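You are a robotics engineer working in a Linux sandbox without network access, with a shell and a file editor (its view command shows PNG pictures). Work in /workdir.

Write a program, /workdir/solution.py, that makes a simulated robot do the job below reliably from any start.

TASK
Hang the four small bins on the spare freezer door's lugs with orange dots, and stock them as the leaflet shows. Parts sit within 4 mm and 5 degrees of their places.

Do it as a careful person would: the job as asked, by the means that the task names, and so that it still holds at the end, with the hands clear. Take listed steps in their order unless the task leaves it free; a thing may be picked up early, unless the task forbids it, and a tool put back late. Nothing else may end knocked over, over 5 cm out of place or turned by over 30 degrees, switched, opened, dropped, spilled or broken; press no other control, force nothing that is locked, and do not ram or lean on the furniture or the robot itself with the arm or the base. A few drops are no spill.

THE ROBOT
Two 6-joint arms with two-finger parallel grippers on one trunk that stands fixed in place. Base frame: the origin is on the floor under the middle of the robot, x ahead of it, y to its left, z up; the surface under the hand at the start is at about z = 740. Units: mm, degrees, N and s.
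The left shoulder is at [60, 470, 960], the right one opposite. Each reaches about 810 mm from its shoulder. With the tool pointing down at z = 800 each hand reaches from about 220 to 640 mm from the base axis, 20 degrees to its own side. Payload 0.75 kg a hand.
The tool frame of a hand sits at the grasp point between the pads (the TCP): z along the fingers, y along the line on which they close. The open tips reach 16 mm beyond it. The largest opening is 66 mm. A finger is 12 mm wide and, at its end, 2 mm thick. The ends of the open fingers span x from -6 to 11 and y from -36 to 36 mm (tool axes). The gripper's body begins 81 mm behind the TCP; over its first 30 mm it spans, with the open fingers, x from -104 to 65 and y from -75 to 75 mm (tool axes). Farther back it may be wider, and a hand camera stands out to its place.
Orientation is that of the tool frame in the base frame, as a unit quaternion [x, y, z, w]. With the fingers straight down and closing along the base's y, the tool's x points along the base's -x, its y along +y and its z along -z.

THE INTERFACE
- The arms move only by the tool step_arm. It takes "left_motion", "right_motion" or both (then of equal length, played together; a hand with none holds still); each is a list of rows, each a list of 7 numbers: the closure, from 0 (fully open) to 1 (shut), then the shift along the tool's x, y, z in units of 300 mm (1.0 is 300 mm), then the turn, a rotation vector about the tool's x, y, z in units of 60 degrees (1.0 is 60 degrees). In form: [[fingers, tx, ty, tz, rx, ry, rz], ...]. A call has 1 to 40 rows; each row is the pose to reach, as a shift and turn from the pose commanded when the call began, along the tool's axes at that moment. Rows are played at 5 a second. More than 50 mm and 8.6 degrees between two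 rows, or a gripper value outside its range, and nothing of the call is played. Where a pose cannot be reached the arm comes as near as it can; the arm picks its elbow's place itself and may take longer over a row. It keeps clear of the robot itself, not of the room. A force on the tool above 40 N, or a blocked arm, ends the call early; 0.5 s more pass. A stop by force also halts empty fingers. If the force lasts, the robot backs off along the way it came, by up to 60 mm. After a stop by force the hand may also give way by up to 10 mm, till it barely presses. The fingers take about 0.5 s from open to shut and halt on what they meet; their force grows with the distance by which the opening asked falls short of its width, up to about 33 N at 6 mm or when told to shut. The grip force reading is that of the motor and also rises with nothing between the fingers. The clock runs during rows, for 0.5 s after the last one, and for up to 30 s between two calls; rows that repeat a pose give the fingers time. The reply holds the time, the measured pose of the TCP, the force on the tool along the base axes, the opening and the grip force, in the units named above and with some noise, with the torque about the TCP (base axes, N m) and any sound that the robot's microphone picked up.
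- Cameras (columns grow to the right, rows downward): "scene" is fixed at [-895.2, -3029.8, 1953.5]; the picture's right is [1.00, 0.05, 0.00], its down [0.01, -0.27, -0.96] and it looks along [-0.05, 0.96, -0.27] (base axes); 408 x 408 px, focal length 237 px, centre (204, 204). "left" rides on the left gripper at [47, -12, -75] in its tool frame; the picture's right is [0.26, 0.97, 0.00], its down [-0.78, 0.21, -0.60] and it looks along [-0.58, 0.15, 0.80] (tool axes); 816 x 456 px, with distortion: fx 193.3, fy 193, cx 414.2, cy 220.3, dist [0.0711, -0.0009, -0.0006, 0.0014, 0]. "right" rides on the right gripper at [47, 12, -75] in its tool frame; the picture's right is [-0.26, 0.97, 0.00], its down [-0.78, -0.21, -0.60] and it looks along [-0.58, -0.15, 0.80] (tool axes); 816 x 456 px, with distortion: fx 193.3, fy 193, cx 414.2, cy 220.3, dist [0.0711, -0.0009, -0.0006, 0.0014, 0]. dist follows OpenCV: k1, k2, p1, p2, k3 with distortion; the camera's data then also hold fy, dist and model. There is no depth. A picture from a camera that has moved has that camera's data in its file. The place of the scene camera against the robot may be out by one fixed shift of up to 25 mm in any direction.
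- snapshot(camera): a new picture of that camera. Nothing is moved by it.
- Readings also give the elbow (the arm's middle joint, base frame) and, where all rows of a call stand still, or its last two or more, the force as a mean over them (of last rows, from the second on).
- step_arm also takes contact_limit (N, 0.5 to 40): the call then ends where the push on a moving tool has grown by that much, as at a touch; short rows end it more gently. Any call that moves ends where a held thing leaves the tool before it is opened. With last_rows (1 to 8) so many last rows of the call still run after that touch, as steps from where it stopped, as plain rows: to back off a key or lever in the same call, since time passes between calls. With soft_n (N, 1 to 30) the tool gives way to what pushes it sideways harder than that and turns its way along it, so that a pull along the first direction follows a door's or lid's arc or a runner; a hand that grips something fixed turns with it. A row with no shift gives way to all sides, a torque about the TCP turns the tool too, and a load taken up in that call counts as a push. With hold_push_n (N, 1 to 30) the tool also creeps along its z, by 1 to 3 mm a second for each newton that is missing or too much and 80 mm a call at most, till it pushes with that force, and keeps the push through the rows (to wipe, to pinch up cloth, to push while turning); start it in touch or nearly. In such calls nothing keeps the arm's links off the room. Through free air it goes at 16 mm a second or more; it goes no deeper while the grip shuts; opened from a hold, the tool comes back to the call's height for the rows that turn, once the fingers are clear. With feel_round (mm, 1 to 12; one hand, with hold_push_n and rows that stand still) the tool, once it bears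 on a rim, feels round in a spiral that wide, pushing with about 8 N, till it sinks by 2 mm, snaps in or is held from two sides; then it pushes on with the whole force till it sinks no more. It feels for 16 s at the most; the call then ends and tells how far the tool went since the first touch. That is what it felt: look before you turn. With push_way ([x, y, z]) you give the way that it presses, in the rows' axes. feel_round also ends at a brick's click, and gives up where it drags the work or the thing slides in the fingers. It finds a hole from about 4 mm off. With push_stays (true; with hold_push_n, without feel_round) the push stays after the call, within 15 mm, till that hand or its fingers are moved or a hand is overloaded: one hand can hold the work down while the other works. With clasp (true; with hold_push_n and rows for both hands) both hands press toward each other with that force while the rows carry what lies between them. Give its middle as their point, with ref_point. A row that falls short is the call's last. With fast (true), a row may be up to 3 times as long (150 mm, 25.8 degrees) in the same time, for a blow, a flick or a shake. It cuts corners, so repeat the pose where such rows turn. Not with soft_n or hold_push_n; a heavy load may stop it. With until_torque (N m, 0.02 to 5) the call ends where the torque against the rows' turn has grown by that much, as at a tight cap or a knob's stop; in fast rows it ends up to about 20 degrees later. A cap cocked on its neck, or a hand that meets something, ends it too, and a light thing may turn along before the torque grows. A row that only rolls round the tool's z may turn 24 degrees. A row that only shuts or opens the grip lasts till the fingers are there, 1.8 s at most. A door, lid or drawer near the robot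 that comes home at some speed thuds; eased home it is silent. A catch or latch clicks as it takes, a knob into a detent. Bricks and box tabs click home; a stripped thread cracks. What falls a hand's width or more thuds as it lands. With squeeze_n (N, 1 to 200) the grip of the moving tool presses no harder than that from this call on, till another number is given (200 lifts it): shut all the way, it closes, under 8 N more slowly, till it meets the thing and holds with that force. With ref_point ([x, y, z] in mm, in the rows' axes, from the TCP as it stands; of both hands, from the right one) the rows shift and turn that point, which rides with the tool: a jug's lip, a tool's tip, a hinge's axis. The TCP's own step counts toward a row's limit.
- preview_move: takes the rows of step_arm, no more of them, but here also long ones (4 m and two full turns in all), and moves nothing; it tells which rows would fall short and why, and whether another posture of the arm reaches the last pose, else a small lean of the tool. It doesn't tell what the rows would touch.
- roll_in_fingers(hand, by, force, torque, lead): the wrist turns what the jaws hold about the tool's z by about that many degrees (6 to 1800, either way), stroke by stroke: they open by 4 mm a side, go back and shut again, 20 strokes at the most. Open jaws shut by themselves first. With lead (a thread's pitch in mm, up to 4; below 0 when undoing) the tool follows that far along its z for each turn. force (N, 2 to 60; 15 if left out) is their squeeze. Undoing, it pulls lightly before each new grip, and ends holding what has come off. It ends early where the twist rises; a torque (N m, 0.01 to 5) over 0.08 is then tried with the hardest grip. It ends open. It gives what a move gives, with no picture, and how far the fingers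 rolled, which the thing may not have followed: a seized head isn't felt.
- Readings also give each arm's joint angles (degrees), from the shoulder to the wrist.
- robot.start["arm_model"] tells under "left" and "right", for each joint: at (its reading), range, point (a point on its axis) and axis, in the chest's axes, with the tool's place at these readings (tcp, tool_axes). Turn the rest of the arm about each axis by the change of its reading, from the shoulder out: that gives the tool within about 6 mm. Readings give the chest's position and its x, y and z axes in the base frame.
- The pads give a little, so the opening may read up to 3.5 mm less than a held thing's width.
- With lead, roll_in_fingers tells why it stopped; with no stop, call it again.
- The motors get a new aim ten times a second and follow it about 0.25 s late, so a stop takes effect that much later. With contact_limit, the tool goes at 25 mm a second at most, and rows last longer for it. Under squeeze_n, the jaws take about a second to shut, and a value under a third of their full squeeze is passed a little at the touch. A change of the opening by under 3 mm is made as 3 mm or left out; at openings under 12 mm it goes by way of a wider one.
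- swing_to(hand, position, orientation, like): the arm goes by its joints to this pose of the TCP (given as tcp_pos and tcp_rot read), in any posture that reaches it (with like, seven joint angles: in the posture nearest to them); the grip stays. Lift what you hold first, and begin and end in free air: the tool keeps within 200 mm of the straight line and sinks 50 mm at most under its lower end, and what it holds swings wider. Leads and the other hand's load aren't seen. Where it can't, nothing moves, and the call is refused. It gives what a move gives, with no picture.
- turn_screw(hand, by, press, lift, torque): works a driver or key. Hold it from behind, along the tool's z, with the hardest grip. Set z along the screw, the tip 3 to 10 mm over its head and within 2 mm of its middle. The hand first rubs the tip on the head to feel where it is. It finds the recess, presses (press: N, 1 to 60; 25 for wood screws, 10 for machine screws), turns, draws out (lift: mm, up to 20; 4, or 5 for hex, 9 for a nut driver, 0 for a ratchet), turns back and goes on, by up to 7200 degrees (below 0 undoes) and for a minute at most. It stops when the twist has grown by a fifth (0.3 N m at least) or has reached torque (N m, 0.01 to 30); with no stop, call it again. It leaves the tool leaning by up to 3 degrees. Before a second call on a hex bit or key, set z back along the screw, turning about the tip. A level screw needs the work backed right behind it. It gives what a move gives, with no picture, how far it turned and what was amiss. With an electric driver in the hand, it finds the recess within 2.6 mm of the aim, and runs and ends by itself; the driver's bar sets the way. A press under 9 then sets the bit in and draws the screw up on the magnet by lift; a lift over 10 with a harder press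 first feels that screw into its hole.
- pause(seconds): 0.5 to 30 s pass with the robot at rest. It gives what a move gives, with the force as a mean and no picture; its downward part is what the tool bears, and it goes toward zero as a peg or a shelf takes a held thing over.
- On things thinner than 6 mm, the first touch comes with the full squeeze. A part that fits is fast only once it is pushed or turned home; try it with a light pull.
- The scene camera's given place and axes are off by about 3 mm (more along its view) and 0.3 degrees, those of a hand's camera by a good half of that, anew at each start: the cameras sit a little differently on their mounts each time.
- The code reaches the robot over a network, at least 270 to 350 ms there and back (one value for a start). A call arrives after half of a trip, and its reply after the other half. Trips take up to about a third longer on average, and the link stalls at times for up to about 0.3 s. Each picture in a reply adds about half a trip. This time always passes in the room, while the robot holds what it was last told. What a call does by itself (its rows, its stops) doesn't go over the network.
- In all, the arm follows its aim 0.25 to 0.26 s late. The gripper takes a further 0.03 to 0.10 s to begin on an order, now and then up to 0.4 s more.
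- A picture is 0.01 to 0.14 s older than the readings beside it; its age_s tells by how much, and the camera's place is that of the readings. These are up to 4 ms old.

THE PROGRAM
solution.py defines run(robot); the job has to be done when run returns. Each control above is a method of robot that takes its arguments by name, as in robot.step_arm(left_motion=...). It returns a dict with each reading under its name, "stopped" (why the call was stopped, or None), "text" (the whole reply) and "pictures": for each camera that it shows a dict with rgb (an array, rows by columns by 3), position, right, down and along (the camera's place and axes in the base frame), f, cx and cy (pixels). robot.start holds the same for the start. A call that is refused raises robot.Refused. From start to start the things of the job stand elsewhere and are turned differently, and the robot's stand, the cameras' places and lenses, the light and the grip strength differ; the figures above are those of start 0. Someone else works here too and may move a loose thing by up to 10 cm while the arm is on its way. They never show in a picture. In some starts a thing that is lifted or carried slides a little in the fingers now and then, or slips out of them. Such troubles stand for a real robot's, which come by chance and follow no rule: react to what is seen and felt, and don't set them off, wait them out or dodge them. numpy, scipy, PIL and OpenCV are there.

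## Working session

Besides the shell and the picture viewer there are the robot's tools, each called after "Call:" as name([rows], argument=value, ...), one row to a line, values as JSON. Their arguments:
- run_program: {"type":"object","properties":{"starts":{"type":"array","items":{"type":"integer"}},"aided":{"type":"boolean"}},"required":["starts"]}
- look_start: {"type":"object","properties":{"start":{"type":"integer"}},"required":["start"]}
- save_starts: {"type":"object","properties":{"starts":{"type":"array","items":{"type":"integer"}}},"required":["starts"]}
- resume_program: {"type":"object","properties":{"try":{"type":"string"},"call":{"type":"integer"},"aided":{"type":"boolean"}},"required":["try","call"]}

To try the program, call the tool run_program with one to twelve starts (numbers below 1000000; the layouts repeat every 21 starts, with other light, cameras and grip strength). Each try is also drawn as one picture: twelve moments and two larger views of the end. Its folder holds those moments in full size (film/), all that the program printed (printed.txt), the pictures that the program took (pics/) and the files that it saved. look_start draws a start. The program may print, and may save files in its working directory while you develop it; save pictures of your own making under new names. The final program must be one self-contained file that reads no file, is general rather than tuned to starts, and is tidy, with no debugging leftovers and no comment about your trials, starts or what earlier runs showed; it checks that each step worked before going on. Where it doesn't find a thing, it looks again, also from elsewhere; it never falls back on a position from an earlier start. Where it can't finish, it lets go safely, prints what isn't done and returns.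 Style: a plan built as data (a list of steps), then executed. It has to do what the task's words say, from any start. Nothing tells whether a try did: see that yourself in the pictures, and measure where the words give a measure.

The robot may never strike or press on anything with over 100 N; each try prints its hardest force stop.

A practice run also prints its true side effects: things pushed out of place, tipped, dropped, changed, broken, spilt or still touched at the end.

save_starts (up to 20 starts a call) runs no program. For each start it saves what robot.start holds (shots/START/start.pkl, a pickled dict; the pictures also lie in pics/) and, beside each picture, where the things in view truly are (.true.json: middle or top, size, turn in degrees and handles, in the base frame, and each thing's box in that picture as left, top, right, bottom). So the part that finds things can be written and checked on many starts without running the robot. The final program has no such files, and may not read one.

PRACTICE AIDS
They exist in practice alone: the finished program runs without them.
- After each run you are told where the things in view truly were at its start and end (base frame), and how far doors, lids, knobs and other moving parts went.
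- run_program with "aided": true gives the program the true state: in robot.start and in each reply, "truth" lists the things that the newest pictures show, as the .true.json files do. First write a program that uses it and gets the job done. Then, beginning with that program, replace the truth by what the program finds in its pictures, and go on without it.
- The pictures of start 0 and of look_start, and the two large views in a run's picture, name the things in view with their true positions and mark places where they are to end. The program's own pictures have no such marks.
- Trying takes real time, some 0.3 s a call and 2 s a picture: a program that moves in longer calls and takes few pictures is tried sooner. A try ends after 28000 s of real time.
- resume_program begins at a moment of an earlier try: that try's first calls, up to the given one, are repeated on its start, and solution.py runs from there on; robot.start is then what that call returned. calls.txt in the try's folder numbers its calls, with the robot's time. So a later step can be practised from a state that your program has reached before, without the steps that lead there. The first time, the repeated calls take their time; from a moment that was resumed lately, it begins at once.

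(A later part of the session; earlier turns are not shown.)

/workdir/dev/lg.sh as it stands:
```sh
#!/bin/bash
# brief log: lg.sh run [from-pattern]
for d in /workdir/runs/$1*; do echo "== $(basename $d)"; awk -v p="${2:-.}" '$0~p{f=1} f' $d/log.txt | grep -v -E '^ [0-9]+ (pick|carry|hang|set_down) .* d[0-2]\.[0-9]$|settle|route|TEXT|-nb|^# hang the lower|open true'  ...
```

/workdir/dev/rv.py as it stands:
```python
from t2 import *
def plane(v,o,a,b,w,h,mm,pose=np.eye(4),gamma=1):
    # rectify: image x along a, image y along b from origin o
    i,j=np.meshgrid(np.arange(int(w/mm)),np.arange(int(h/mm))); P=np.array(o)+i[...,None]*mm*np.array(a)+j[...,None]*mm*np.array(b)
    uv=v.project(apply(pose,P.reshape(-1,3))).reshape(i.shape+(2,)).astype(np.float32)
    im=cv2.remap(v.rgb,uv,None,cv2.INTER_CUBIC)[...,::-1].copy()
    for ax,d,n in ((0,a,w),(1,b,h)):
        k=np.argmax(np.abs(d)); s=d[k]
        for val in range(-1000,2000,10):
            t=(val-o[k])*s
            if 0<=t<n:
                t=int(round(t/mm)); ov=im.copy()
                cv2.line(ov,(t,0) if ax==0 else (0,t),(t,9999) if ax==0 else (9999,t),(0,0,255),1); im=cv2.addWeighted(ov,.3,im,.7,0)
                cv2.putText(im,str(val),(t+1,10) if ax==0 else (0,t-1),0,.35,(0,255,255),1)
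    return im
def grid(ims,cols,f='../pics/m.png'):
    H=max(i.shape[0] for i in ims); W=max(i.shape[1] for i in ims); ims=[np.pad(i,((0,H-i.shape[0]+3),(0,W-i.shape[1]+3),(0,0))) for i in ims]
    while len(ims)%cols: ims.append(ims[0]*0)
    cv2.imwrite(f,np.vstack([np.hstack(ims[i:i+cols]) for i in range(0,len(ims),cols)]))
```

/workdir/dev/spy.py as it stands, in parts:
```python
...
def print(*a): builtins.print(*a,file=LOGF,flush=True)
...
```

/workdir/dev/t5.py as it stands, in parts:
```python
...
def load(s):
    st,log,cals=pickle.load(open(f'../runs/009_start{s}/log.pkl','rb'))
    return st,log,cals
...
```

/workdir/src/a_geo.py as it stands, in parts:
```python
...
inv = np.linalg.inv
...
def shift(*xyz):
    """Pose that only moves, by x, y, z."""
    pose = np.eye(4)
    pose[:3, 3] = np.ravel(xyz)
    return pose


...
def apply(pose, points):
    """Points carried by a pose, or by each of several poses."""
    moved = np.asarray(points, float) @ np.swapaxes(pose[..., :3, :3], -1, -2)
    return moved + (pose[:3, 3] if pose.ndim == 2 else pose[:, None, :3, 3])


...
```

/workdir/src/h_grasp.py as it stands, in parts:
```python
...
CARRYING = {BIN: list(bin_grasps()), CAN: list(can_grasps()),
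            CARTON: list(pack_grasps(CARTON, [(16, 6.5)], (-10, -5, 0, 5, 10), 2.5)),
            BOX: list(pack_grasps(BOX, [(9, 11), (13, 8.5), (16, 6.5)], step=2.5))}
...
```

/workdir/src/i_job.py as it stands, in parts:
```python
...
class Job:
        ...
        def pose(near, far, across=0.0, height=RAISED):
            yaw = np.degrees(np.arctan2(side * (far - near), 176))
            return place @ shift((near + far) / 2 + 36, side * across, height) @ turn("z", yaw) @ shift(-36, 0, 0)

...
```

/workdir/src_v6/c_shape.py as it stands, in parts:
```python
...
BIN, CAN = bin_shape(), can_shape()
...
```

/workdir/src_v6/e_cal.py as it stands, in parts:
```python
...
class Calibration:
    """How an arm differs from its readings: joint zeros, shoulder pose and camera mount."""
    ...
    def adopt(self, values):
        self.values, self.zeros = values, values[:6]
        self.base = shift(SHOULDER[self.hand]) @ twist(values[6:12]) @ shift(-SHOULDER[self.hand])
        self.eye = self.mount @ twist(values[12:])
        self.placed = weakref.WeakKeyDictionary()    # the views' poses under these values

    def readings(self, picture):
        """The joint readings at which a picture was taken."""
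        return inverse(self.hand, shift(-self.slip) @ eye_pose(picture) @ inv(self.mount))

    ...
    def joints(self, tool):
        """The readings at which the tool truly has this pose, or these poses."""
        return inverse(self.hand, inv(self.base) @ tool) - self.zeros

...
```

```bash
cd /workdir; N=70 dev/lg.sh 030_start5; N=30 dev/lg.sh 030_start17
```

```text
== 030_start5
gauge [ 0. -2. 0.] door [685.0, 116.0, 981.0] levels [[0, 4], [1, 5]]
 find 25 views 10 things 35s
 move left v-5.6 from[503. 239.] hd0 tcp[-17. -87. 59.] z[ 0.6 0. -0.8] x[0.8 0. 0.6]
 74 hang true[622. 222. 843.] yaw0 tilt2/5 err[ 2. -0.2 -0.2] dy0.2 tilt3.7 e0.77 n50 op2.3 d3.7
 81 let_go true[627. 222. 822.] yaw0 tilt2/3 err[-0.4 0.2 -1.1] dy-0.1 tilt2.0 e0.75 n129 op12.4 d2.0
 move left v-12.0 from[397. 239.] hd0 tcp[-17. 87. 59.] z[ 0.6 0. -0.8] x[0.8 0. 0.6]
 WATCH 84 bin [426. 229. 774.] -90.0 0 30
 84 pick true[426. 229. 774.] yaw0 tilt0/0 err[-0.4 0.4 -0.7] dy0.5 tilt0.0 e0.87 n167 op24.4 d29.8
To hang the lower right bin: the bin has moved.
 find 7 views 10 things 13s
 move left v-6.5 from[426. 229.] hd0 tcp[-18. 87. 61.] z[ 0.6 0. -0.8] x[0.8 0. 0.6]
 135 let_go true[628. 7. 867.] yaw0 tilt0/0 err[ 0.7 0.1 -2.6] dy0.2 tilt0.9 e0.82 n133 op12.4 d2.7
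# stand the left can in the lower left bin t370 call135
 move left v10.1 from[399. 35.] hd-5 tcp[-4. 0. 85.] z[ 0.7 0. -0.7] x[-0.7 0. -0.7]
 down true[629. 278. 846.] yaw20 tilt2/2 err[-0.6 0.7 -0.9] dy0.0 tilt0.3 j3 67
 165 let_go true[626. 279. 845.] yaw24 tilt2/2 err[ 0.2 0.5 -0.6] dy0.0 tilt1.5 e0.85 n93 op56.1 d2.0
# stand the middle can in the lower left bin t444 call165
 move left v0.2 from[399. -49.] hd-10 tcp[-7. 0. 83.] z[ 0.9 0. -0.4] x[-0.4 0. -0.9]
 down true[629. 222. 846.] yaw49 tilt0/0 err[-1.1 0.5 0.1] dy0.0 tilt0.1 j3 61
 192 let_go true[627. 222. 845.] yaw49 tilt2/3 err[-0.9 0.2 -0.3] dy0.0 tilt1.2 e0.67 n55 op55.9 d2.0
# stand the right can in the lower left bin t509 call192
 move left v-4.6 from[ 380. -145.] hd-74 tcp[ -3. 0. 102.] z[ 0.6 0. -0.8] x[-0.8 0. -0.6]
 down true[628. 166. 847.] yaw86 tilt1/1 err[-0.3 0.2 -0.7] dy0.0 tilt0.0 j3 67
 218 let_go true[626. 166. 845.] yaw86 tilt2/2 err[-0.2 -0.7 -0.9] dy0.0 tilt1.3 e0.82 n75 op56.3 d2.4
# stand the left carton in the lower right bin t574 call218
 move right v10.4 from[ 399. -232.] hd-177 tcp[-0. 2. 80.] z[ 0. 0. -1.] x[-0. 1. -0.]
 236 let_go true[399. -7. 790.] yaw0 tilt0/0 err[0.2 0.6 0.3] dy-0.3 tilt0.0 e0.93 n58 op57.8 d1.4
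 move left v-3.5 from[399. -6.] hd-0 tcp[-4. -8. 97.] z[ 0.3 -0.3 -0.9] x[ 0.1 0.9 -0.3]
 down true[616. 49. 892.] yaw-1 tilt16/8 err[-1.3 -0.8 -0.3] dy0.7 tilt14.6 j3 30
 WATCH 269 carton [631. 50. 887.] -91.0 2 18
 271 let_go true[631. 50. 887.] yaw-1 tilt2/1 err[-0.4 -0.6 -0.2] dy0.6 tilt1.9 e0.82 n132 op57.5 d1.9
# stand the right carton in the lower right bin t714 call271
 move right v-5.6 from[ 508. -202.] hd-8 tcp[-4. 12. 97.] z[ 0.2 0.4 -0.9] x[ 0.1 -0.9 -0.4]
 down true[615. -35. 891.] yaw0 tilt14/8 err[-0.7 0.4 0.7] dy0.2 tilt13.8 j3 29
 WATCH 297 carton [624. -36. 887.] -89.0 2 10
 299 let_go true[624. -36. 887.] yaw1 tilt2/1 err[-0.3 0.2 0.2] dy-0.3 tilt2.0 e0.56 n132 op58.4 d5.4
# hang the upper left bin t784 call299
 move left v6.6 from[397. 451.] hd-0 tcp[-17. -87. 59.] z[ 0.6 0. -0.8] x[0.8 0. 0.6]
 326 let_go true[465. 233. 774.] yaw19 tilt0/0 err[-0.5 0.1 -0.8] dy0.5 tilt0.0 e0.82 n130 op12.4 d1.2
 move left v-3.8 from[465. 233.] hd20 tcp[-18. 87. 61.] z[ 0.6 0. -0.8] x[0.8 0. 0.6]
 339 pick true[469. 235. 774.] yaw19 tilt0/0 err[-0.6 0.1 -0.5] dy-0.3 tilt0.2 e0.79 n92 op2.5 d4.0
 341 pick true[469. 240. 794.] yaw22 tilt1/3 err[-0.6 0.1 -0.7] dy-0.4 tilt1.4 e0.69 n94 op2.3 d4.0
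 344 carry true[ 575. 224. 1007.] yaw0 tilt6/10 err[ 0.5 0.5 -1.3] dy0.1 tilt5.6 e0.78 n96 op2.3 d5.7
 358 let_go true[ 628. 222. 1002.] yaw0 tilt0/0 err[ 0.7 -0.4 -1.2] dy0.1 tilt0.6 e0.82 n130 op12.4 d1.9
# stand the right carton in the lower right bin t938 call358
# hang the upper right bin t938 call358
 move left v7.3 from[503. 450.] hd-0 tcp[-19. -87. 63.] z[ 0.8 0. -0.6] x[0.6 0. 0.8]
 380 let_go true[486. 236. 774.] yaw20 tilt0/0 err[-0.2 -0.2 -0.4] dy-0.3 tilt0.0 e0.82 n143 op12.4 d1.3
 move left v-7.0 from[486. 236.] hd20 tcp[-19. 87. 64.] z[ 0.8 0. -0.6] x[0.6 0. 0.8]
 388 pick true[484. 236. 795.] yaw19 tilt2/7 err[-0.4 -0. -2.6] dy0.6 tilt1.4 e0.73 n86 op2.3 d3.2
 WATCH 391 bin [ 573. 18. 1046.] -92.0 13 20
 391 carry true[ 573. 18. 1046.] yaw-2 tilt13/44 err[ 5.9 -7.7 18. ] dy2.4 tilt0.5 FAILED op2.5 
To hang the upper right bin: the bin is not where it should be.
 393 clear_hands true[ 573. 18. 1046.] yaw-2 tilt13/45 err[ 6. -7.6 18.6] dy2.4 tilt0.5 FAILED op2.5 
 STOP step_arm stopped in row 12 (left hand): the held thing left the tool; the commanded pose is now the measured one
To hang the upper right bin: the left arm was stopped: stopped in row 12 (left hand): the held thing left the tool; the commanded pose is now the meas
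 WATCH 399 bin [470. 300. 774.] 107.0 180 181
 find 7 views 9 things 5s
 find 14 views 9 things 6s
 find 21 views 9 things 7s
To hang the upper right bin: no loose bin is in sight.
 find 14 views 9 things 5s
 find 21 views 9 things 6s
Giving up: could not hang the upper right bin.
Not done: stand the right carton in the lower right bin; hang the upper right bin; stand the box in the upper left bin.
end t 1786.1 door [626. 114. 740.] [[0, 4], [1, 5]] [np.float64(2.0), np.float64(2.1), np.float64(2.0), np.float64(2.6), np.float64(2.4), np.float64(2
== 030_start17
gauge [ 0. -14. 0.] door [685.0, 116.0, 981.0] levels [[0, 4], [1, 5]]
 find 25 views 10 things 28s
 move left v-5.6 from[503. 239.] hd0 tcp[-17. -87. 59.] z[ 0.6 0. -0.8] x[0.8 0. 0.6]
 91 let_go true[627. 221. 822.] yaw0 tilt2/3 err[-0.4 1.6 -1.4] dy-0.3 tilt1.4 e0.71 n124 op12.3 d1.4
 move left v-13.0 from[397. 239.] hd0 tcp[-17. 87. 59.] z[ 0.6 0. -0.8] x[0.8 0. 0.6]
 WATCH 94 bin [461. 254. 774.] -89.0 0 65
 94 pick true[461. 254. 774.] yaw1 tilt0/0 err[-63.8 -14.9 0.4] dy-0.9 tilt0.0 FAILED op24.3 
To hang the lower right bin: the bin is not where it should be.
 find 7 views 10 things 12s
To hang the lower right bin: no arm can bring a bin to its place.
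 find 7 views 10 things 11s
 find 7 views 10 things 10s
Giving up: could not hang the lower right bin.
Not done: hang the lower right bin; stand the left can in the lower left bin; stand the middle can in the lower left bin; stand the right can in the l
end t 635.4 door [626. 102. 740.] [[0, 4], [1, 5]] [np.float64(1.4), inf, inf, inf, inf, inf, inf, inf, inf, inf]
```

```bash
cd /workdir/dev; cat d9.py k7.py mv.py sv.py; cat > k8.py <<'E'
from d9 import *
from i_job import *
import glob,cv2
for r in sys.argv[1:]:
  for d in sorted(glob.glob(f'../runs/{r}*')):
    M=pickle.load(open(d+'/meas.pkl','rb')); line=''
    print(d[8:])
    for m in M:
        if m['shape']!='bin' or m['tag'].endswith('-nb'): continue
        c=Calibration.__new__(Calibration); c.__dict__.update(m['cal']); c.adopt(c.values)
        tool=c.tool(c.readings(m['pic']))
        rel=inv(m['pose'])@tool
        tips=apply(rel,[(-2,0,16),(9,0,16)]); low=tips[tips[:,2].argmin()]
        pitch=np.degrees(np.arctan2(rel[0,2],-rel[2,2])); roll=np.degrees(np.arcsin(rel[2,1]))
        if m['opening']<9:
            line+=f" |{m['n']} p{pitch:.0f} r{roll:.0f} x{low[0]:.0f} z{low[2]:.0f} o{m['opening']:.1f}"
        elif line: print('  ',line); line=''
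    if line: print('  ',line)
E
python3 k8.py 030
```

```text
from t5 import *
from i_job import *
exec(open('base.py').read())
CAL9=pickle.load(open('cal9.pkl','rb'))
def scene(s):
    st,log,cals=load(s); V=[View(p,CAL9[s,h],o) for h,o,p,t,e in log]; seen={}
    for l in log:
        for t in true_things(l[3]): seen[tuple(t.raw['centre'])]=t
    return V,list(seen.values())
from mv import *
for run in sys.argv[1:]:
    for m in mload(run):
        if m['shape'] in('carton','box') and m['held']:
            g=inv(m['pose'])@m['view'].tool; sh=m['sh']; ax=g[:3,1]*np.sign(g[0,1]); cock=np.degrees(np.arctan2(ax[2],ax[0]))
            if cock<4: continue
            s=np.sign(g[0,1]); tips=apply(g,[(-2,s*m['opening']/2,16),(9,s*m['opening']/2,16)])
            print(run[-7:],m['n'],m['tag'],m['hand'][0],f"cock{cock:.1f} bite{sh.size[2]-tips[:,2].min():.1f} lean{np.degrees(np.arcsin(g[1,2])):.0f} op{m['opening']} tilt{tilt_of(m['pose']):.0f} j3 {m['view'].joints[2]:.0f}")
from t10 import *
from rv import grid
from i_job import *
import glob
View.rgb=property(lambda s:s.image)
SH={s.name:s for s in (BIN,CAN,CARTON,BOX)}
def mload(run):
    M=pickle.load(open(glob.glob(f'../runs/{run}/meas.pkl')[0],'rb'))
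    for m in M:
        if isinstance(m['cal'],dict): c=object.__new__(Calibration); c.__dict__.update(m['cal']); c.adopt(c.values)
        else: c=CAL9[int(run.split('start')[1]),m['hand']]
        m['view']=View(dict(m['pic'],rgb=cv2.imdecode(m['pic']['rgb'],1)),c,m['opening']); m['sh']=SH[m['shape']]
        mid=apply(m['pose'],m['sh'].middle[:3,3]); ts=[t for t in true_things(m['truth']) if t.shape is m['sh']]
        m['true']=min(ts,key=lambda t:norm(t.raw['centre']-mid)) if ts else None
        m['screens']=[s.moved(m['door']) for s in DOOR[:6]]+[s.moved(p) for n,p in m['others'] if n!='bin' for s in SH[n].solids]
    return M
def show(m,k=1.5):
    im=draw(m['view'],m['sh'],m['guess'],k=k,col=(0,0,255)); im=draw(m['view'],m['sh'],m['pose'],im,k=k)
    cv2.putText(im,f"{m['n']} {m['tag']}",(10,im.shape[0]-10),0,1,(255,255,255),2); return im
if __name__=='__main__':
    M=mload(sys.argv[1]); ns=list(map(int,sys.argv[2:])); M=[m for m in M if not ns or m['n'] in ns]
    grid([show(m,1.5 if len(M)<3 else 1) for m in M],1 if len(M)<3 else 2)
from mv import *
def snaps(run): return pickle.load(open(f'../runs/{run}/snaps.pkl','rb'))
if __name__=='__main__':
    st,S=snaps(sys.argv[1]); ns=list(map(int,sys.argv[2:])); ims=[]
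    for s in S:
        if s['n'] in ns:
            im=cv2.imdecode(s['pic']['rgb'],1)[...,::-1].copy(); cv2.putText(im,str(s['n']),(10,440),0,1,(255,255,255),2); ims.append(im); p=s['prev']; h=s['hand']
            print(s['n'],p[h+'_grip_width'],p[h+'_gripper_force'],p[h+'_tcp_pos'],p[h+'_wrist_force'])
    grid(ims,2)
030_start0
    |65 p35 r0 x-10 z45 o2.2 |67 p35 r-1 x-10 z45 o2.2 |70 p33 r-1 x-10 z46 o2.2 |75 p33 r-1 x-10 z46 o2.2
    |92 p35 r0 x-9 z45 o2.2 |94 p34 r1 x-8 z43 o2.2 |97 p34 r1 x-8 z43 o2.2 |103 p35 r1 x-7 z43 o2.2
    |335 p40 r0 x-8 z43 o2.2 |337 p40 r1 x-8 z42 o2.2 |340 p40 r1 x-8 z42 o2.2
    |358 p40 r-1 x-8 z47 o2.2 |360 p41 r0 x-9 z50 o2.2 |363 p40 r0 x-9 z50 o2.2 |373 p41 r0 x-9 z51 o2.2
    |392 p34 r-0 x-10 z44 o2.2 |394 p33 r-1 x-10 z45 o2.2 |397 p33 r-1 x-10 z45 o2.2
    |414 p60 r1 x-16 z57 o2.2 |416 p59 r2 x-18 z60 o2.2 |419 p59 r2 x-17 z63 o2.2 |427 p60 r2 x-17 z63 o2.2
030_start10
    |99 p35 r-0 x-10 z47 o2.2 |101 p37 r-1 x-10 z47 o2.2 |104 p36 r-1 x-10 z48 o2.2 |110 p34 r-1 x-10 z48 o2.2
    |126 p40 r0 x-9 z48 o2.2 |128 p40 r1 x-9 z48 o2.2 |131 p40 r1 x-9 z48 o2.2 |137 p40 r1 x-8 z48 o2.2
030_start16
    |66 p35 r0 x-9 z45 o2.4 |68 p35 r-1 x-9 z45 o2.4 |71 p33 r-1 x-9 z46 o2.4 |80 p30 r-1 x-9 z46 o2.4
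    |97 p35 r0 x-8 z46 o2.4 |99 p35 r1 x-8 z45 o2.4 |102 p35 r1 x-8 z45 o2.4 |107 p33 r1 x-10 z50 o2.4
030_start17
    |64 p35 r0 x-10 z46 o2.1 |66 p34 r-1 x-10 z46 o2.1 |69 p32 r-1 x-10 z46 o2.4 |79 p29 r-1 x-10 z46 o2.4
030_start2
    |66 p35 r1 x-9 z45 o2.3 |68 p34 r-0 x-9 z45 o2.3 |71 p32 r-0 x-9 z46 o2.3 |80 p30 r-0 x-10 z45 o2.3
    |93 p35 r0 x-10 z44 o2.3 |95 p35 r1 x-9 z43 o2.3 |98 p35 r1 x-9 z44 o2.3 |103 p35 r1 x-8 z44 o2.3
    |345 p36 r-0 x-9 z45 o2.3 |347 p35 r-1 x-9 z45 o2.3 |350 p35 r-1 x-9 z45 o2.3
    |364 p40 r0 x-8 z47 o2.3 |366 p40 r1 x-9 z48 o2.3 |369 p40 r1 x-9 z49 o2.3 |380 p41 r1 x-8 z49 o2.3
    |393 p50 r0 x-7 z51 o2.3 |395 p48 r-1 x-7 z52 o2.3 |398 p47 r-1 x-8 z52 o2.3
    |411 p59 r-0 x-5 z55 o2.3 |413 p60 r1 x-4 z61 o2.3 |416 p60 r1 x-5 z63 o2.5 |421 p60 r1 x-5 z64 o2.5
030_start5
    |64 p35 r-0 x-9 z45 o2.3 |66 p35 r-1 x-9 z45 o2.3 |69 p34 r-1 x-9 z46 o2.3 |74 p30 r-1 x-10 z45 o2.3
    |112 p40 r0 x-8 z47 o2.3 |114 p40 r1 x-8 z48 o2.3 |117 p40 r1 x-9 z48 o2.3 |123 p41 r1 x-9 z48 o2.3
    |307 p35 r-0 x-9 z45 o2.3 |309 p34 r-1 x-9 z45 o2.3 |312 p34 r-1 x-9 z45 o2.3
    |339 p40 r0 x-13 z47 o2.5 |341 p40 r1 x-13 z47 o2.3 |344 p44 r1 x-13 z51 o2.3 |346 p44 r1 x-13 z51 o2.3 |352 p45 r1 x-13 z51 o2.3
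    |370 p50 r-0 x-7 z51 o2.3 |372 p49 r-1 x-7 z52 o2.3 |375 p48 r-1 x-7 z52 o2.3
    |386 p55 r-0 x-5 z54 o2.3 |388 p55 r1 x-5 z57 o2.3 |391 p55 r1 x-5 z57 o2.5 |393 p55 r1 x-5 z57 o2.5
030_start6
    |65 p35 r-0 x-9 z45 o2.3 |67 p35 r-1 x-9 z45 o2.3 |70 p34 r-1 x-9 z45 o2.3 |79 p33 r-1 x-10 z45 o2.3
    |94 p35 r-0 x-9 z45 o2.3 |96 p35 r1 x-9 z45 o2.3 |99 p35 r1 x-8 z45 o2.3 |106 p35 r1 x-7 z45 o2.3
030_start7
    |64 p35 r-0 x-10 z44 o2.5 |66 p35 r-1 x-10 z44 o2.5 |69 p33 r-1 x-10 z45 o2.5 |75 p29 r-1 x-10 z45 o2.5
    |94 p35 r-0 x-10 z45 o2.5 |96 p35 r1 x-9 z44 o2.5 |99 p35 r1 x-9 z47 o2.3 |104 p38 r1 x-9 z48 o2.3
    |323 p40 r0 x-9 z43 o2.5 |325 p40 r1 x-8 z42 o2.5 |328 p40 r1 x-8 z42 o2.5
    |350 p40 r0 x-9 z48 o2.3 |352 p40 r1 x-9 z47 o2.3 |355 p40 r1 x-9 z48 o2.5 |360 p40 r1 x-8 z48 o2.5
    |380 p40 r-0 x-9 z42 o2.5 |382 p17 r1 x-12 z45 o2.3 |385 p17 r1 x-12 z45 o2.3
    |416 p61 r1 x-21 z58 o2.5 |418 p61 r2 x-21 z58 o2.3 |421 p61 r2 x-21 z58 o2.3
    |459 p55 r0 x-6 z53 o2.5 |461 p55 r1 x-7 z54 o2.5 |464 p58 r1 x-4 z62 o2.5 |466 p59 r1 x-4 z62 o2.5 |476 p59 r1 x-5 z62 o2.5
```

```bash
cd /workdir/dev; N=40 ./lg.sh 030_start2 'hang the upper right'; grep -E '^ (41[0-9]|42[0-9]) ' ../runs/030_start2/log.txt; python3 mv.py 030_start2 411 416
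```

```text
== 030_start2
# hang the upper right bin t985 call386
 move left v7.4 from[503. 451.] hd0 tcp[-19. -87. 63.] z[ 0.8 0. -0.6] x[0.6 0. 0.8]
 404 let_go true[477. 239. 774.] yaw20 tilt0/0 err[ 0.1 -1. 0.2] dy0.3 tilt0.0 e0.79 n148 op12.3 d0.3
 move left v-6.7 from[477. 238.] hd20 tcp[-19. 87. 65.] z[ 0.9 0. -0.5] x[0.5 0. 0.9]
 413 pick true[474. 241. 793.] yaw20 tilt3/11 err[ 1.5 -1.3 -3.8] dy0.6 tilt1.2 e0.71 n85 op2.3 d6.9
 431 let_go true[ 627. 8. 1047.] yaw0 tilt2/3 err[ 2.7 -0. -2. ] dy-0.5 tilt1.8 e0.63 n123 op12.5 d2.6
# stand the box in the upper left bin t1095 call431
 move left v2.2 from[499. -35.] hd2 tcp[ -3. 4. 100.] z[ 0.2 -0.4 -0.9] x[-0.1 -0.9 0.4]
 down true[ 616. 221. 1028.] yaw0 tilt11/9 err[ 0.4 -0. -1.7] dy-0.1 tilt10.9 j3 49
 465 let_go true[ 620. 221. 1024.] yaw1 tilt2/1 err[0.3 0.5 1.1] dy-0.3 tilt2.0 e0.87 n90 op61.9 d8.5
Giving up: could not stand the box in the upper left bin.
Not done: stand the box in the upper left bin.
end t 1188.9 door [626. 114. 740.] [[0, 4], [1, 5]] [np.float64(1.9), np.float64(1.4), np.float64(1.3), np.float64(1.8), np.float64(2.2), np.float64(2
 411 pick true[476. 239. 774.] yaw20 tilt0/0 err[ 1.1 -0.3 -0.2] dyaw0.4 tilt0.2 e0.73 c0.83 n102 op2.3 d1.0
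 413 pick true[474. 241. 793.] yaw20 tilt3/11 err[ 1.5 -1.3 -3.8] dyaw0.6 tilt1.2 e0.71 c0.84 n85 op2.3 d6.9
 416 carry true[ 576.   12. 1063.] yaw0 tilt3/11 err[ 1.2 -2.  -4.5] dyaw0.0 tilt1.1 e0.72 c0.64 n84 op2.5 d1.9
 421 hang true[ 622.    9. 1071.] yaw0 tilt3/10 err[ 0.6 -1.8 -5. ] dyaw-0.4 tilt0.4 e0.78 c0.82 n82 op2.5 d0.6
```

View /workdir/pics/m.png

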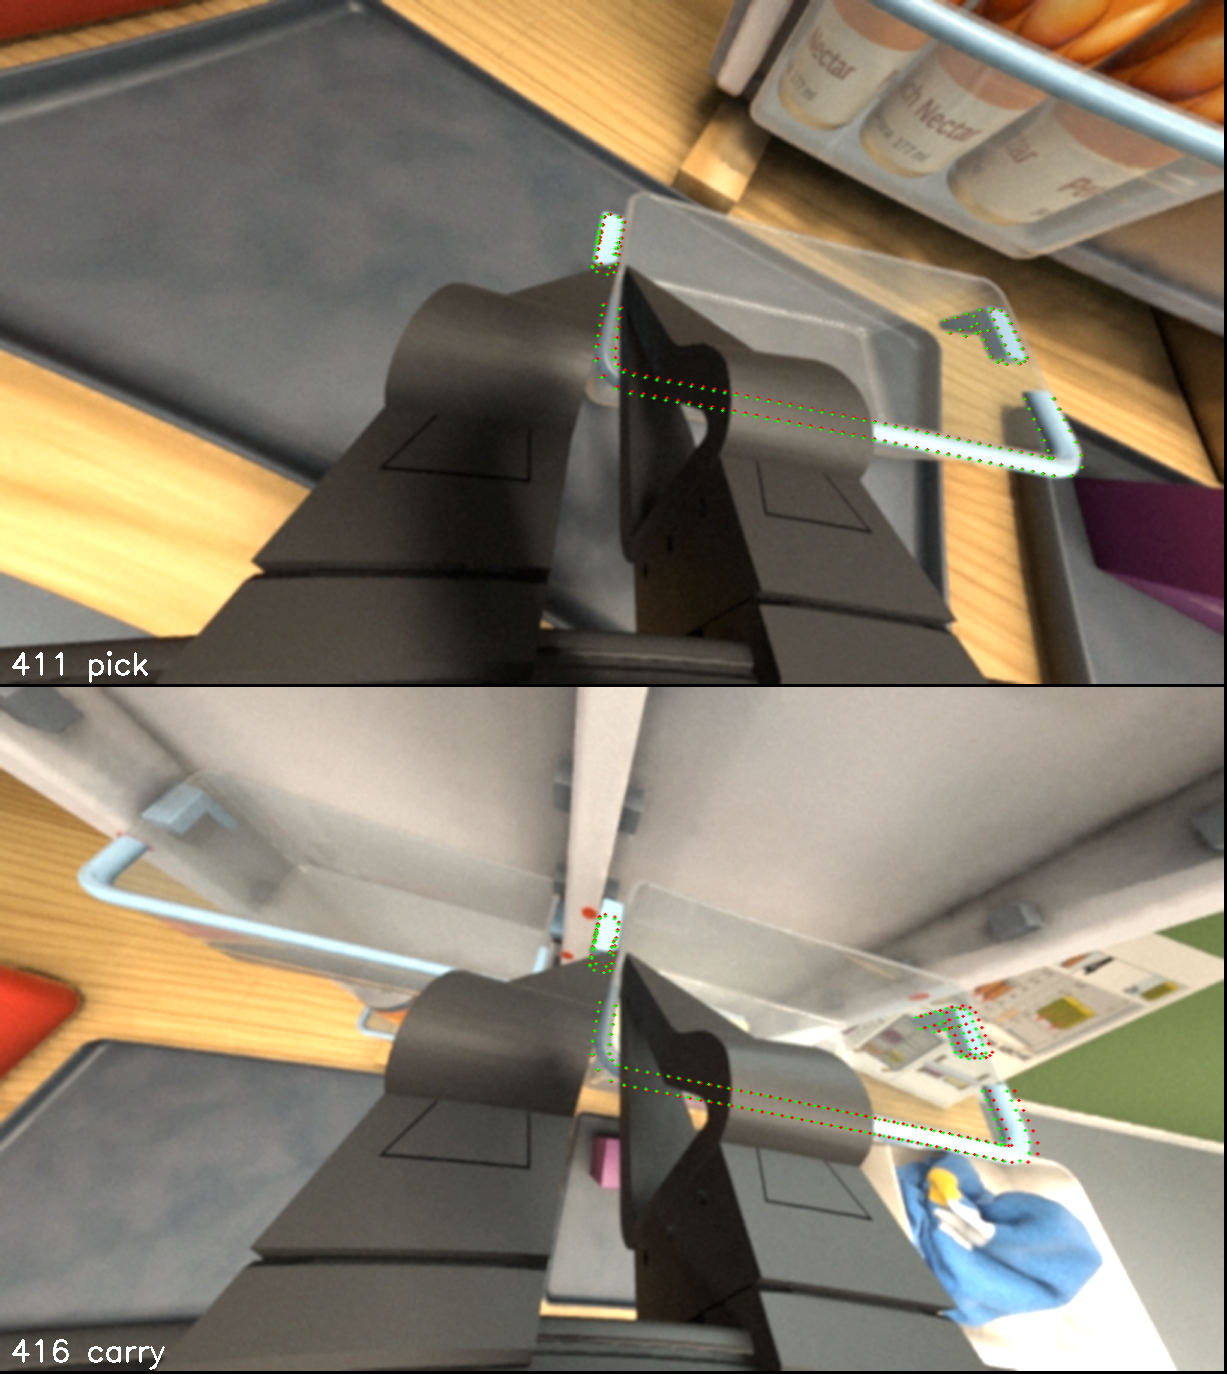

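```bash
cd /workdir/dev; cat > k9.py <<'E'
from d9 import *
from i_job import *
import glob
for d in sorted(glob.glob('../runs/030*'))+sorted(glob.glob('../runs/029*')):
    try: M=pickle.load(open(d+'/meas.pkl','rb'))
    except Exception: continue
    cals={}
    for m in M: cals[m['hand']]=m['cal']
    door=M[-1]['door']; out=''
    for h,side in (('left',1),('right',-1)):
        if h not in cals: continue
        c=Calibration.__new__(Calibration); c.__dict__.update(cals[h]); c.adopt(c.values)
        place=door@shift(1.5+2,-107.5,320-44+21.5)
        gs=[g for g in CARRYING[BIN] if g.pose[1,3]*side>0 and g.pose[2,0]>0]
        out+=f' {h} '+' '.join(f"{c.joints(place@g.lifted)[2]:.0f}" for g in gs)
    print(d[8:],door[:3,3],out)
for g in CARRYING[BIN]:
    if g.pose[1,3]>0:
        t=apply(g.pose,[(-2,0,16),(9,0,16)]); print(g.pose[:3,2].round(2),g.pose[:3,0].round(1),t[:,[0,2]].ravel())
E
python3 k9.py
```

```text
030_start0 [626. 132. 740.]  left nan nan nan nan 24 38 46 right nan nan nan nan 22 36 44
030_start10 [626. 168. 740.]  left nan nan 36 46 54 60 65 right nan nan nan nan nan nan nan
030_start16 [626. 108. 740.]  left nan nan nan nan 35 44 51 right nan nan nan nan nan 29 39
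030_start17 [626. 102. 740.]  left nan nan nan 26 39 47 53
030_start2 [626. 114. 740.]  left nan nan nan nan 29 40 48 right nan nan nan nan 21 36 44
030_start5 [626. 114. 740.]  left nan nan nan nan 27 39 47 right nan nan nan nan 21 36 44
030_start6 [626. 108. 740.]  left nan nan nan nan 28 40 47 right nan nan nan nan nan 33 42
030_start7 [626. 114. 740.]  left nan nan nan 19 36 45 51 right nan nan nan nan 25 38 45
029_start0 [626. 132. 740.]  left nan nan nan nan 24 38 46 right nan nan nan nan 21 36 44
029_start12 [626. 114. 740.]  left nan nan nan nan 32 42 49 right nan nan nan nan nan 33 42
029_start2 [626. 114. 740.]  left nan nan nan nan 29 40 48 right nan nan nan nan 21 36 44
029_start5 [626. 114. 740.]  left nan nan nan nan 27 39 47
029_start6 [626. 108. 740.]  left nan nan nan nan 28 40 47 right nan nan nan nan nan 34 43
029_start7 [626. 114. 740.]  left nan nan nan 18 36 45 51
029_start8 [626. 126. 740.]  left nan nan nan nan 35 44 51 right nan nan nan nan 23 36 44
[ 0.6  0.  -0.8] [-0.8  0.  -0.6] [-0.5 46.5 -9.5 40.2]
[ 0.6  0.  -0.8] [0.8 0.  0.6] [-9.5 45.  -0.5 51.3]
[ 0.6  0.  -0.8] [-0.8  0.  -0.6] [-0.5 50.  -8.9 43. ]
[ 0.6  0.  -0.8] [0.8 0.  0.6] [-8.9 47.2 -0.5 54.3]
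[ 0.7  0.  -0.7] [-0.7  0.  -0.7] [-0.5 53.4 -8.3 45.6]
[ 0.7  0.  -0.7] [0.7 0.  0.7] [-8.3 49.5 -0.5 57.3]
[ 0.8  0.  -0.6] [-0.6  0.  -0.8] [-0.5 56.2 -7.6 47.8]
[ 0.8  0.  -0.6] [0.6 0.  0.8] [-7.6 51.4 -0.5 59.9]
[ 0.8  0.  -0.6] [-0.6  0.  -0.8] [-0.5 58.7 -6.8 49.7]
[ 0.8  0.  -0.6] [0.6 0.  0.8] [-6.8 53.4 -0.5 62.4]
[ 0.9  0.  -0.5] [-0.5  0.  -0.9] [-0.5 61.5 -6.  52. ]
[ 0.9  0.  -0.5] [0.5 0.  0.9] [-6.  55.3 -0.5 64.8]
[ 0.9  0.  -0.4] [-0.4  0.  -0.9] [-0.5 63.8 -5.1 53.8]
[ 0.9  0.  -0.4] [0.4 0.  0.9] [-5.1 57.4 -0.5 67.4]
```

```bash
cd /workdir; awk '/stand the right carton/{f=1} f' runs/030_start6/log.txt | grep -v TEXT | head -24 | cut -c1-170; grep -h -E 'down true|let_go' runs/030_start{0,2,7,10,16}/log.txt | grep -v nb | awk '/down/{d=$0; getline; if (d ~ /j3 [0-5]/) print d, "=>", $3,$4,$5,$6,$7}' | sed 's/  */ /g' | cut -c1-150
```

```text
# stand the right carton in the lower right bin t695 call271
  move right v-6.8 from[ 501. -229.] hd-87 tcp[-4. 12. 97.] z[ 0.2  0.4 -0.9] x[ 0.1 -0.9 -0.4]
 275 pick true[ 501. -229.  790.] yaw-87 tilt0/0 err[-0.6 -0.4 -0. ] dyaw-0.1 tilt0.0 e0.94 c0.91 n80 op65.7 d0.5
 278 pick true[ 501. -229.  790.] yaw-87 tilt0/0 err[-0.5  0.1  0.2] dyaw-0.0 tilt0.1 e0.87 c0.91 n67 op65.7 d0.6
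 282 pick true[ 501. -228.  810.] yaw-86 tilt1/1 err[-0.4  0.5  0.3] dyaw-0.2 tilt0.7 e0.90 c0.90 n57 op42.2 d1.2
 285 carry true[567. -31. 959.] yaw6 tilt23/16 err[-1.9 -0.7  0.6] dyaw-4.1 tilt22.5 e0.69 c0.87 n52 op41.9 d6.6
 287 carry true[560. -35. 960.] yaw3 tilt25/10 err[-2.  -1.2  0.8] dyaw-2.1 tilt24.6 e0.73 c0.88 n52 op41.9 d1.0
   settle 6 tries miss 0.7 [-1.1 -1.2  0.4] bias [ 0.1 -0.4 -0.5 -0.1  0.1  0.1]
To stand the right carton in the lower right bin: the right arm cannot go straight to its goal.
 298 clear_hands true[559. -33. 993.] yaw3 tilt25/11 err[-1.9 -0.3  0.1] dyaw-1.8 tilt24.6 e0.80 c0.88 n52 op41.9 d0.7
   settle 3 tries miss 1.4 [-0.3 -1.6  3.3] bias [ 0.1  0.1 -0.   0.2  0.2  0.1]
   settle 6 tries miss 4.9 [ 2.1 -0.   6.5] bias [ 0.2  0.9  0.4  0.8 -0.1 -0. ]
   WATCH 313 carton [ 509. -238.  795.] -176.0 8 13
 313 let_go true[ 509. -238.  795.] yaw-86 tilt8/10 err[-0.1 -0.8 -1.9] dyaw-3.7 tilt0.1 e0.59 c0.86 n67 op57.8 d13.3
 find 7 views 9 things 9s
 find 14 views 9 things 10s
 find 21 views 10 things 11s
    carton true[ 509. -238.  795.] yaw-86 tilt8/10 err[ 4.7 -0.5 -1.6] dyaw-2.9 tilt0.0
  move right v-6.8 from[ 514. -239.] hd-89 tcp[-4. 12. 97.] z[ 0.2  0.4 -0.9] x[ 0.1 -0.9 -0.4]
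 371 pick true[ 509. -238.  795.] yaw-86 tilt8/10 err[-0.5 -0.5 -1.1] dyaw-3.2 tilt0.0 e0.53 c0.89 n73 op65.7 d5.2
   settle 1 tries miss 2.0 [1.4 1.3 0.8] bias [-0.   0.  -0.1  0.1  0.  -0. ]
 374 pick true[ 509. -238.  795.] yaw-86 tilt8/10 err[-1.8  1.6  1.9] dyaw-6.9 tilt1.1 e0.59 c0.83 n68 op65.7 d3.9
   settle 3 tries miss 0.6 [ 0.4  0.3 -0.4] bias [ 0.1  0.  -0.1  0.   0.1  0.2]
 380 pick true[ 513. -238.  813.] yaw-86 tilt14/18 err[-2.6 -0.1  1.2] dyaw-3.7 tilt12.1 e0.62 c0.89 n53 op41.9 d11.1
```

Call:
look_start(start=17)

```text
t: 0.0
left_tcp_pos: [290.7, 203.5, 1186.5]
left_tcp_rot: [0.001, 1.0, 0.007, -0.006]
left_wrist_force: [-0.2, -0.8, 0.3]
left_moment: [0.01, 0.02, 0.01]
left_grip_width: 66.0
left_gripper_force: 0.1
left_joint angles: [49.1, 5.3, 0.0, 58.3, 0.0, 117.4, 48.9]
left_elbow: [117.0, 404.0, 1252.8]
right_tcp_pos: [300.3, -469.9, 1155.9]
right_tcp_rot: [-0.003, 1.0, 0.0, -0.008]
right_wrist_force: [0.5, 0.3, 0.1]
right_moment: [0.01, 0.01, -0.01]
right_grip_width: 66.0
right_gripper_force: 0.1
right_joint angles: [0.0, -19.1, 0.0, 91.1, 0.0, 109.0, -0.3]
right_elbow: [18.0, -470.0, 1262.9]
chest position: [0.1, -0.1, 960.1]
chest axes: [[1.0, 0.0, 0.0], [0.0, 1.0, 0.0], [0.0, 0.0, 1.0]]
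pictures: runs/031_start17/pics/000_scene.png, runs/031_start17/pics/000_right.png, runs/031_start17/pics/000_left.png
```

```bash
cd /workdir; python3 -c "
from PIL import Image
a=[Image.open(f'runs/031_start17/pics/000_{h}.png') for h in ('left','right')]
m=Image.new('RGB',(a[0].width,a[0].height*2)); m.paste(a[0],(0,0)); m.paste(a[1],(0,a[0].height)); m.save('pics/m.png'); print(m.size)"; grep -h -A3 -E 'down true.*j3 [0-5]' runs/030_start*/log.txt | grep -E 'down|let_go t' | sed 's/  */ /g; s/err\[[^]]*\]//' | cut -c1-100 | paste - - | cut -c1-170
```

```text
(816, 912)
 down true[627. 222. 845.] yaw45 tilt1/1  dyaw0.0 tilt0.1 j3 59	 169 let_go true[624. 221. 845.] yaw51 tilt2/2  dyaw0.0 tilt0.9 e0.65 c0.77 n54 op55.5 d4.2
 down true[625. 221. 845.] yaw51 tilt2/1  dyaw0.0 tilt0.4 j3 57	 193 let_go true[624. 221. 845.] yaw54 tilt2/3  dyaw0.0 tilt0.9 e0.65 c0.78 n54 op56.2 d4.3
 down true[628. 222. 846.] yaw54 tilt2/2  dyaw0.0 tilt0.3 j3 57	 213 let_go true[627. 223. 845.] yaw55 tilt2/3  dyaw0.0 tilt0.9 e0.73 c0.86 n54 op56.2 d1.6
 down true[614. 52. 890.] yaw-1 tilt14/8  dyaw1.0 tilt14.3 j3 30	 289 let_go true[626. 52. 887.] yaw0 tilt2/1  dyaw0.0 tilt2.4 e0.68 c0.81 n131 op58.5 d3.4
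 down true[614. -34. 891.] yaw0 tilt16/8  dyaw-0.8 tilt15.5 j3 27	 323 let_go true[629. -34. 887.] yaw0 tilt2/1  dyaw-0.2 tilt1.9 e0.78 c0.83 n132 op58.1 d1.9
 down true[ 614. 221. 1028.] yaw0 tilt13/9  dyaw-0.5 tilt12.4 j3 46	 462 let_go true[ 622. 221. 1024.] yaw-1 tilt2/1  dyaw0.2 tilt1.9 e0.90 c0.87 n90 op62.2 d6.3
 down true[619. 99. 896.] yaw0 tilt13/7  dyaw0.4 tilt12.0 j3 36	 326 let_go true[632. 99. 887.] yaw1 tilt2/2  dyaw-0.1 tilt2.1 e0.81 c0.82 n151 op58.2 d3.7
 down true[614. 52. 889.] yaw0 tilt16/8  dyaw-0.4 tilt14.8 j3 34	 322 let_go true[631. 52. 887.] yaw0 tilt2/1  dyaw-0.6 tilt3.3 e0.64 c0.53 n152 op58.3 d3.4
 down true[629. 280. 845.] yaw29 tilt0/1  dyaw0.0 tilt0.4 j3 58	 140 let_go true[628. 279. 845.] yaw29 tilt2/2  dyaw0.0 tilt1.3 e0.84 c0.83 n93 op56.2 d1.3
 down true[615. 50. 894.] yaw0 tilt15/8  dyaw-0.0 tilt14.5 j3 26	 305 let_go true[630. 50. 887.] yaw0 tilt2/1  dyaw0.1 tilt2.2 e0.75 c0.85 n146 op58.4 d2.2
 down true[616. -34. 889.] yaw1 tilt15/8  dyaw0.1 tilt14.3 j3 30	 335 let_go true[631. -34. 887.] yaw1 tilt2/1  dyaw0.6 tilt2.4 e0.76 c0.91 n136 op58.4 d2.4
 down true[ 616. 221. 1028.] yaw0 tilt11/9  dyaw-0.1 tilt10.9 j3 49	 465 let_go true[ 620. 221. 1024.] yaw1 tilt2/1  dyaw-0.3 tilt2.0 e0.87 c0.88 n90 op61.9 d8.5
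 down true[616. 49. 892.] yaw-1 tilt16/8  dyaw0.7 tilt14.6 j3 30	 271 let_go true[631. 50. 887.] yaw-1 tilt2/1  dyaw0.6 tilt1.9 e0.82 c0.84 n132 op57.5 d1.9
 down true[615. -35. 891.] yaw0 tilt14/8  dyaw0.2 tilt13.8 j3 29	 299 let_go true[624. -36. 887.] yaw1 tilt2/1  dyaw-0.3 tilt2.0 e0.56 c0.76 n132 op58.4 d5.4
 down true[613. 51. 891.] yaw0 tilt14/8  dyaw0.2 tilt13.7 j3 24	 271 let_go true[624. 51. 887.] yaw1 tilt2/1  dyaw-0.1 tilt1.8 e0.61 c0.78 n144 op58.1 d4.5
 down true[614. 50. 889.] yaw0 tilt15/7  dyaw0.1 tilt14.3 j3 24	 260 let_go true[629. 50. 887.] yaw0 tilt2/1  dyaw-0.1 tilt2.7 e0.74 c0.78 n152 op58.1 d2.7
 down true[614. -33. 890.] yaw0 tilt17/8  dyaw-0.2 tilt17.1 j3 23	 315 let_go true[628. -33. 887.] yaw0 tilt2/1  dyaw-0.2 tilt1.5 e0.83 c0.43 n90 op58.1 d6.0
 down true[ 615. 221. 1029.] yaw0 tilt12/9  dyaw-0.1 tilt11.8 j3 51	 519 let_go true[ 621. 221. 1024.] yaw0 tilt2/1  dyaw0.1 tilt1.7 e0.95 c0.88 n95 op62.3 d7.6
```

View /workdir/pics/m.png

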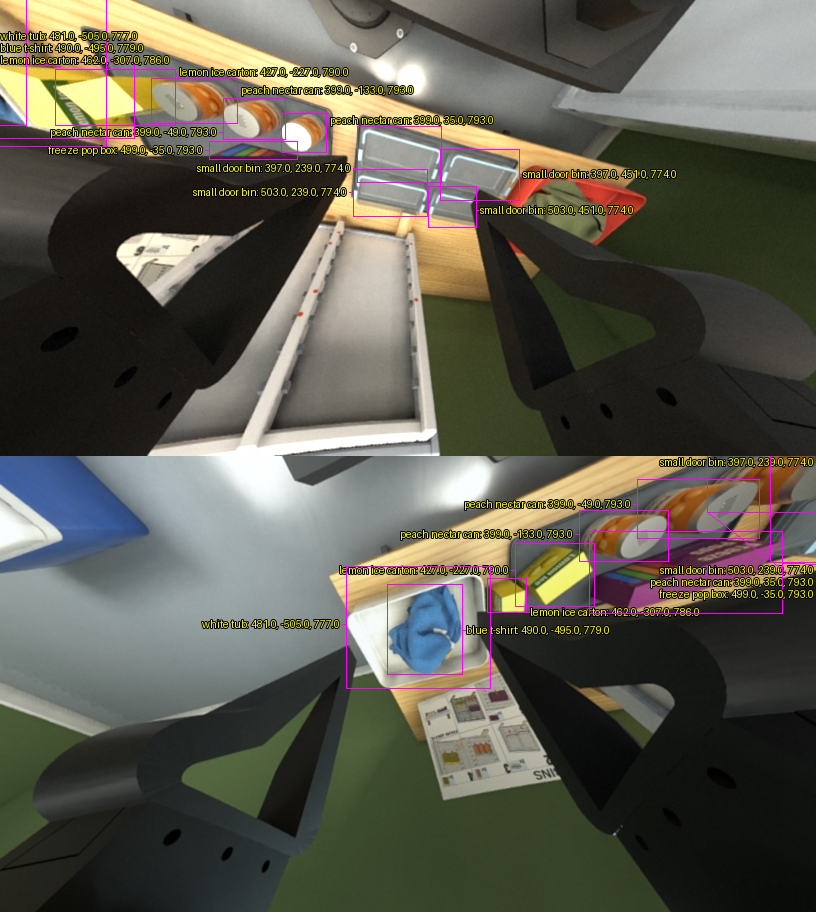

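```bash
cd /workdir; for s in 0 2 5 6 7 10 16; do awk '/ move /{m=$2 " " $6 $7 $8 $9 $10 $11 $12} /down true/{d=$0} /open true/{o=$0} /let_go t/{if (o!="" && d ~ /tilt1[0-9]\//) print d,"|",o,"|",$0,"|",m; o=""}' runs/030_start$s/log.txt | sed 's/  */ /g; s/err\[[^]]*\] dyaw[-0-9.]* tilt[0-9.]*//g; s/true//g; s/e0.*d[0-9.]* |//' | cut -c1-190; done
```

```text
 down [614. 52. 890.] yaw-1 tilt14/8  j3 30 | open [626. 52. 887.] yaw0 tilt2/1  j3 30 | 289 let_go [626. 52. 887.] yaw0 tilt2/1   left hd0tcp[-4.-12.97.]z[0.2
 down [614. -34. 891.] yaw0 tilt16/8  j3 27 | open [629. -34. 887.] yaw0 tilt2/1  j3 25 | 323 let_go [629. -34. 887.] yaw0 tilt2/1   right -233.]hd-14tcp[-4.8.97.]z[0.3
 down [ 614. 221. 1028.] yaw0 tilt13/9  j3 46 | open [ 622. 221. 1024.] yaw-1 tilt2/1  j3 46 | 462 let_go [ 622. 221. 1024.] yaw-1 tilt2/1   left hd2tcp[-3.4.100.]z[0.2
 down [615. 50. 894.] yaw0 tilt15/8  j3 26 | open [630. 50. 887.] yaw0 tilt2/1  j3 27 | 305 let_go [630. 50. 887.] yaw0 tilt2/1   left hd0tcp[-4.-9.97.]z[0.3-0.3
 down [616. -34. 889.] yaw1 tilt15/8  j3 30 | open [631. -34. 887.] yaw1 tilt2/1  j3 30 | 335 let_go [631. -34. 887.] yaw1 tilt2/1   right -234.]hd-61tcp[-4.13.97.]z[0.3
 down [ 616. 221. 1028.] yaw0 tilt11/9  j3 49 | open [ 620. 221. 1024.] yaw1 tilt2/1  j3 49 | 465 let_go [ 620. 221. 1024.] yaw1 tilt2/1   left hd2tcp[-3.4.100.]z[0.2
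 down [616. 49. 892.] yaw-1 tilt16/8  j3 30 | open [631. 50. 887.] yaw-1 tilt2/1  j3 29 | 271 let_go [631. 50. 887.] yaw-1 tilt2/1   left hd-0tcp[-4.-8.97.]z[0.3-0.3
 down [615. -35. 891.] yaw0 tilt14/8  j3 29 | open [624. -36. 887.] yaw1 tilt2/1  j3 31 | 299 let_go [624. -36. 887.] yaw1 tilt2/1   right -202.]hd-8tcp[-4.12.97.]z[0.2
 down [613. 51. 891.] yaw0 tilt14/8  j3 24 | open [624. 51. 887.] yaw1 tilt2/1  j3 24 | 271 let_go [624. 51. 887.] yaw1 tilt2/1   left hd-0tcp[-4.-9.97.]z[0.3-0.3
 down [614. 50. 889.] yaw0 tilt15/7  j3 24 | open [629. 50. 887.] yaw0 tilt2/1  j3 24 | 260 let_go [629. 50. 887.] yaw0 tilt2/1   left hd0tcp[-4.-10.97.]z[0.3
 down [614. -33. 890.] yaw0 tilt17/8  j3 23 | open [628. -33. 887.] yaw0 tilt2/1  j3 22 | 315 let_go [628. -33. 887.] yaw0 tilt2/1   left hd-20tcp[-4.13.97.]z[0.2-0.6
 down [ 615. 221. 1029.] yaw0 tilt12/9  j3 51 | open [ 621. 221. 1024.] yaw0 tilt2/1  j3 51 | 519 let_go [ 621. 221. 1024.] yaw0 tilt2/1   left hd2tcp[-3.4.100.]z[0.2
 down [619. 99. 896.] yaw0 tilt13/7  j3 36 | open [632. 99. 887.] yaw1 tilt2/2  j3 36 | 326 let_go [632. 99. 887.] yaw1 tilt2/2   left hd0tcp[-4.-7.96.]z[0.3-0.1
 down [614. 52. 889.] yaw0 tilt16/8  j3 34 | open [631. 52. 887.] yaw0 tilt2/1  j3 34 | 322 let_go [631. 52. 887.] yaw0 tilt2/1   left hd-0tcp[-4.-10.97.]z[0.3
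```

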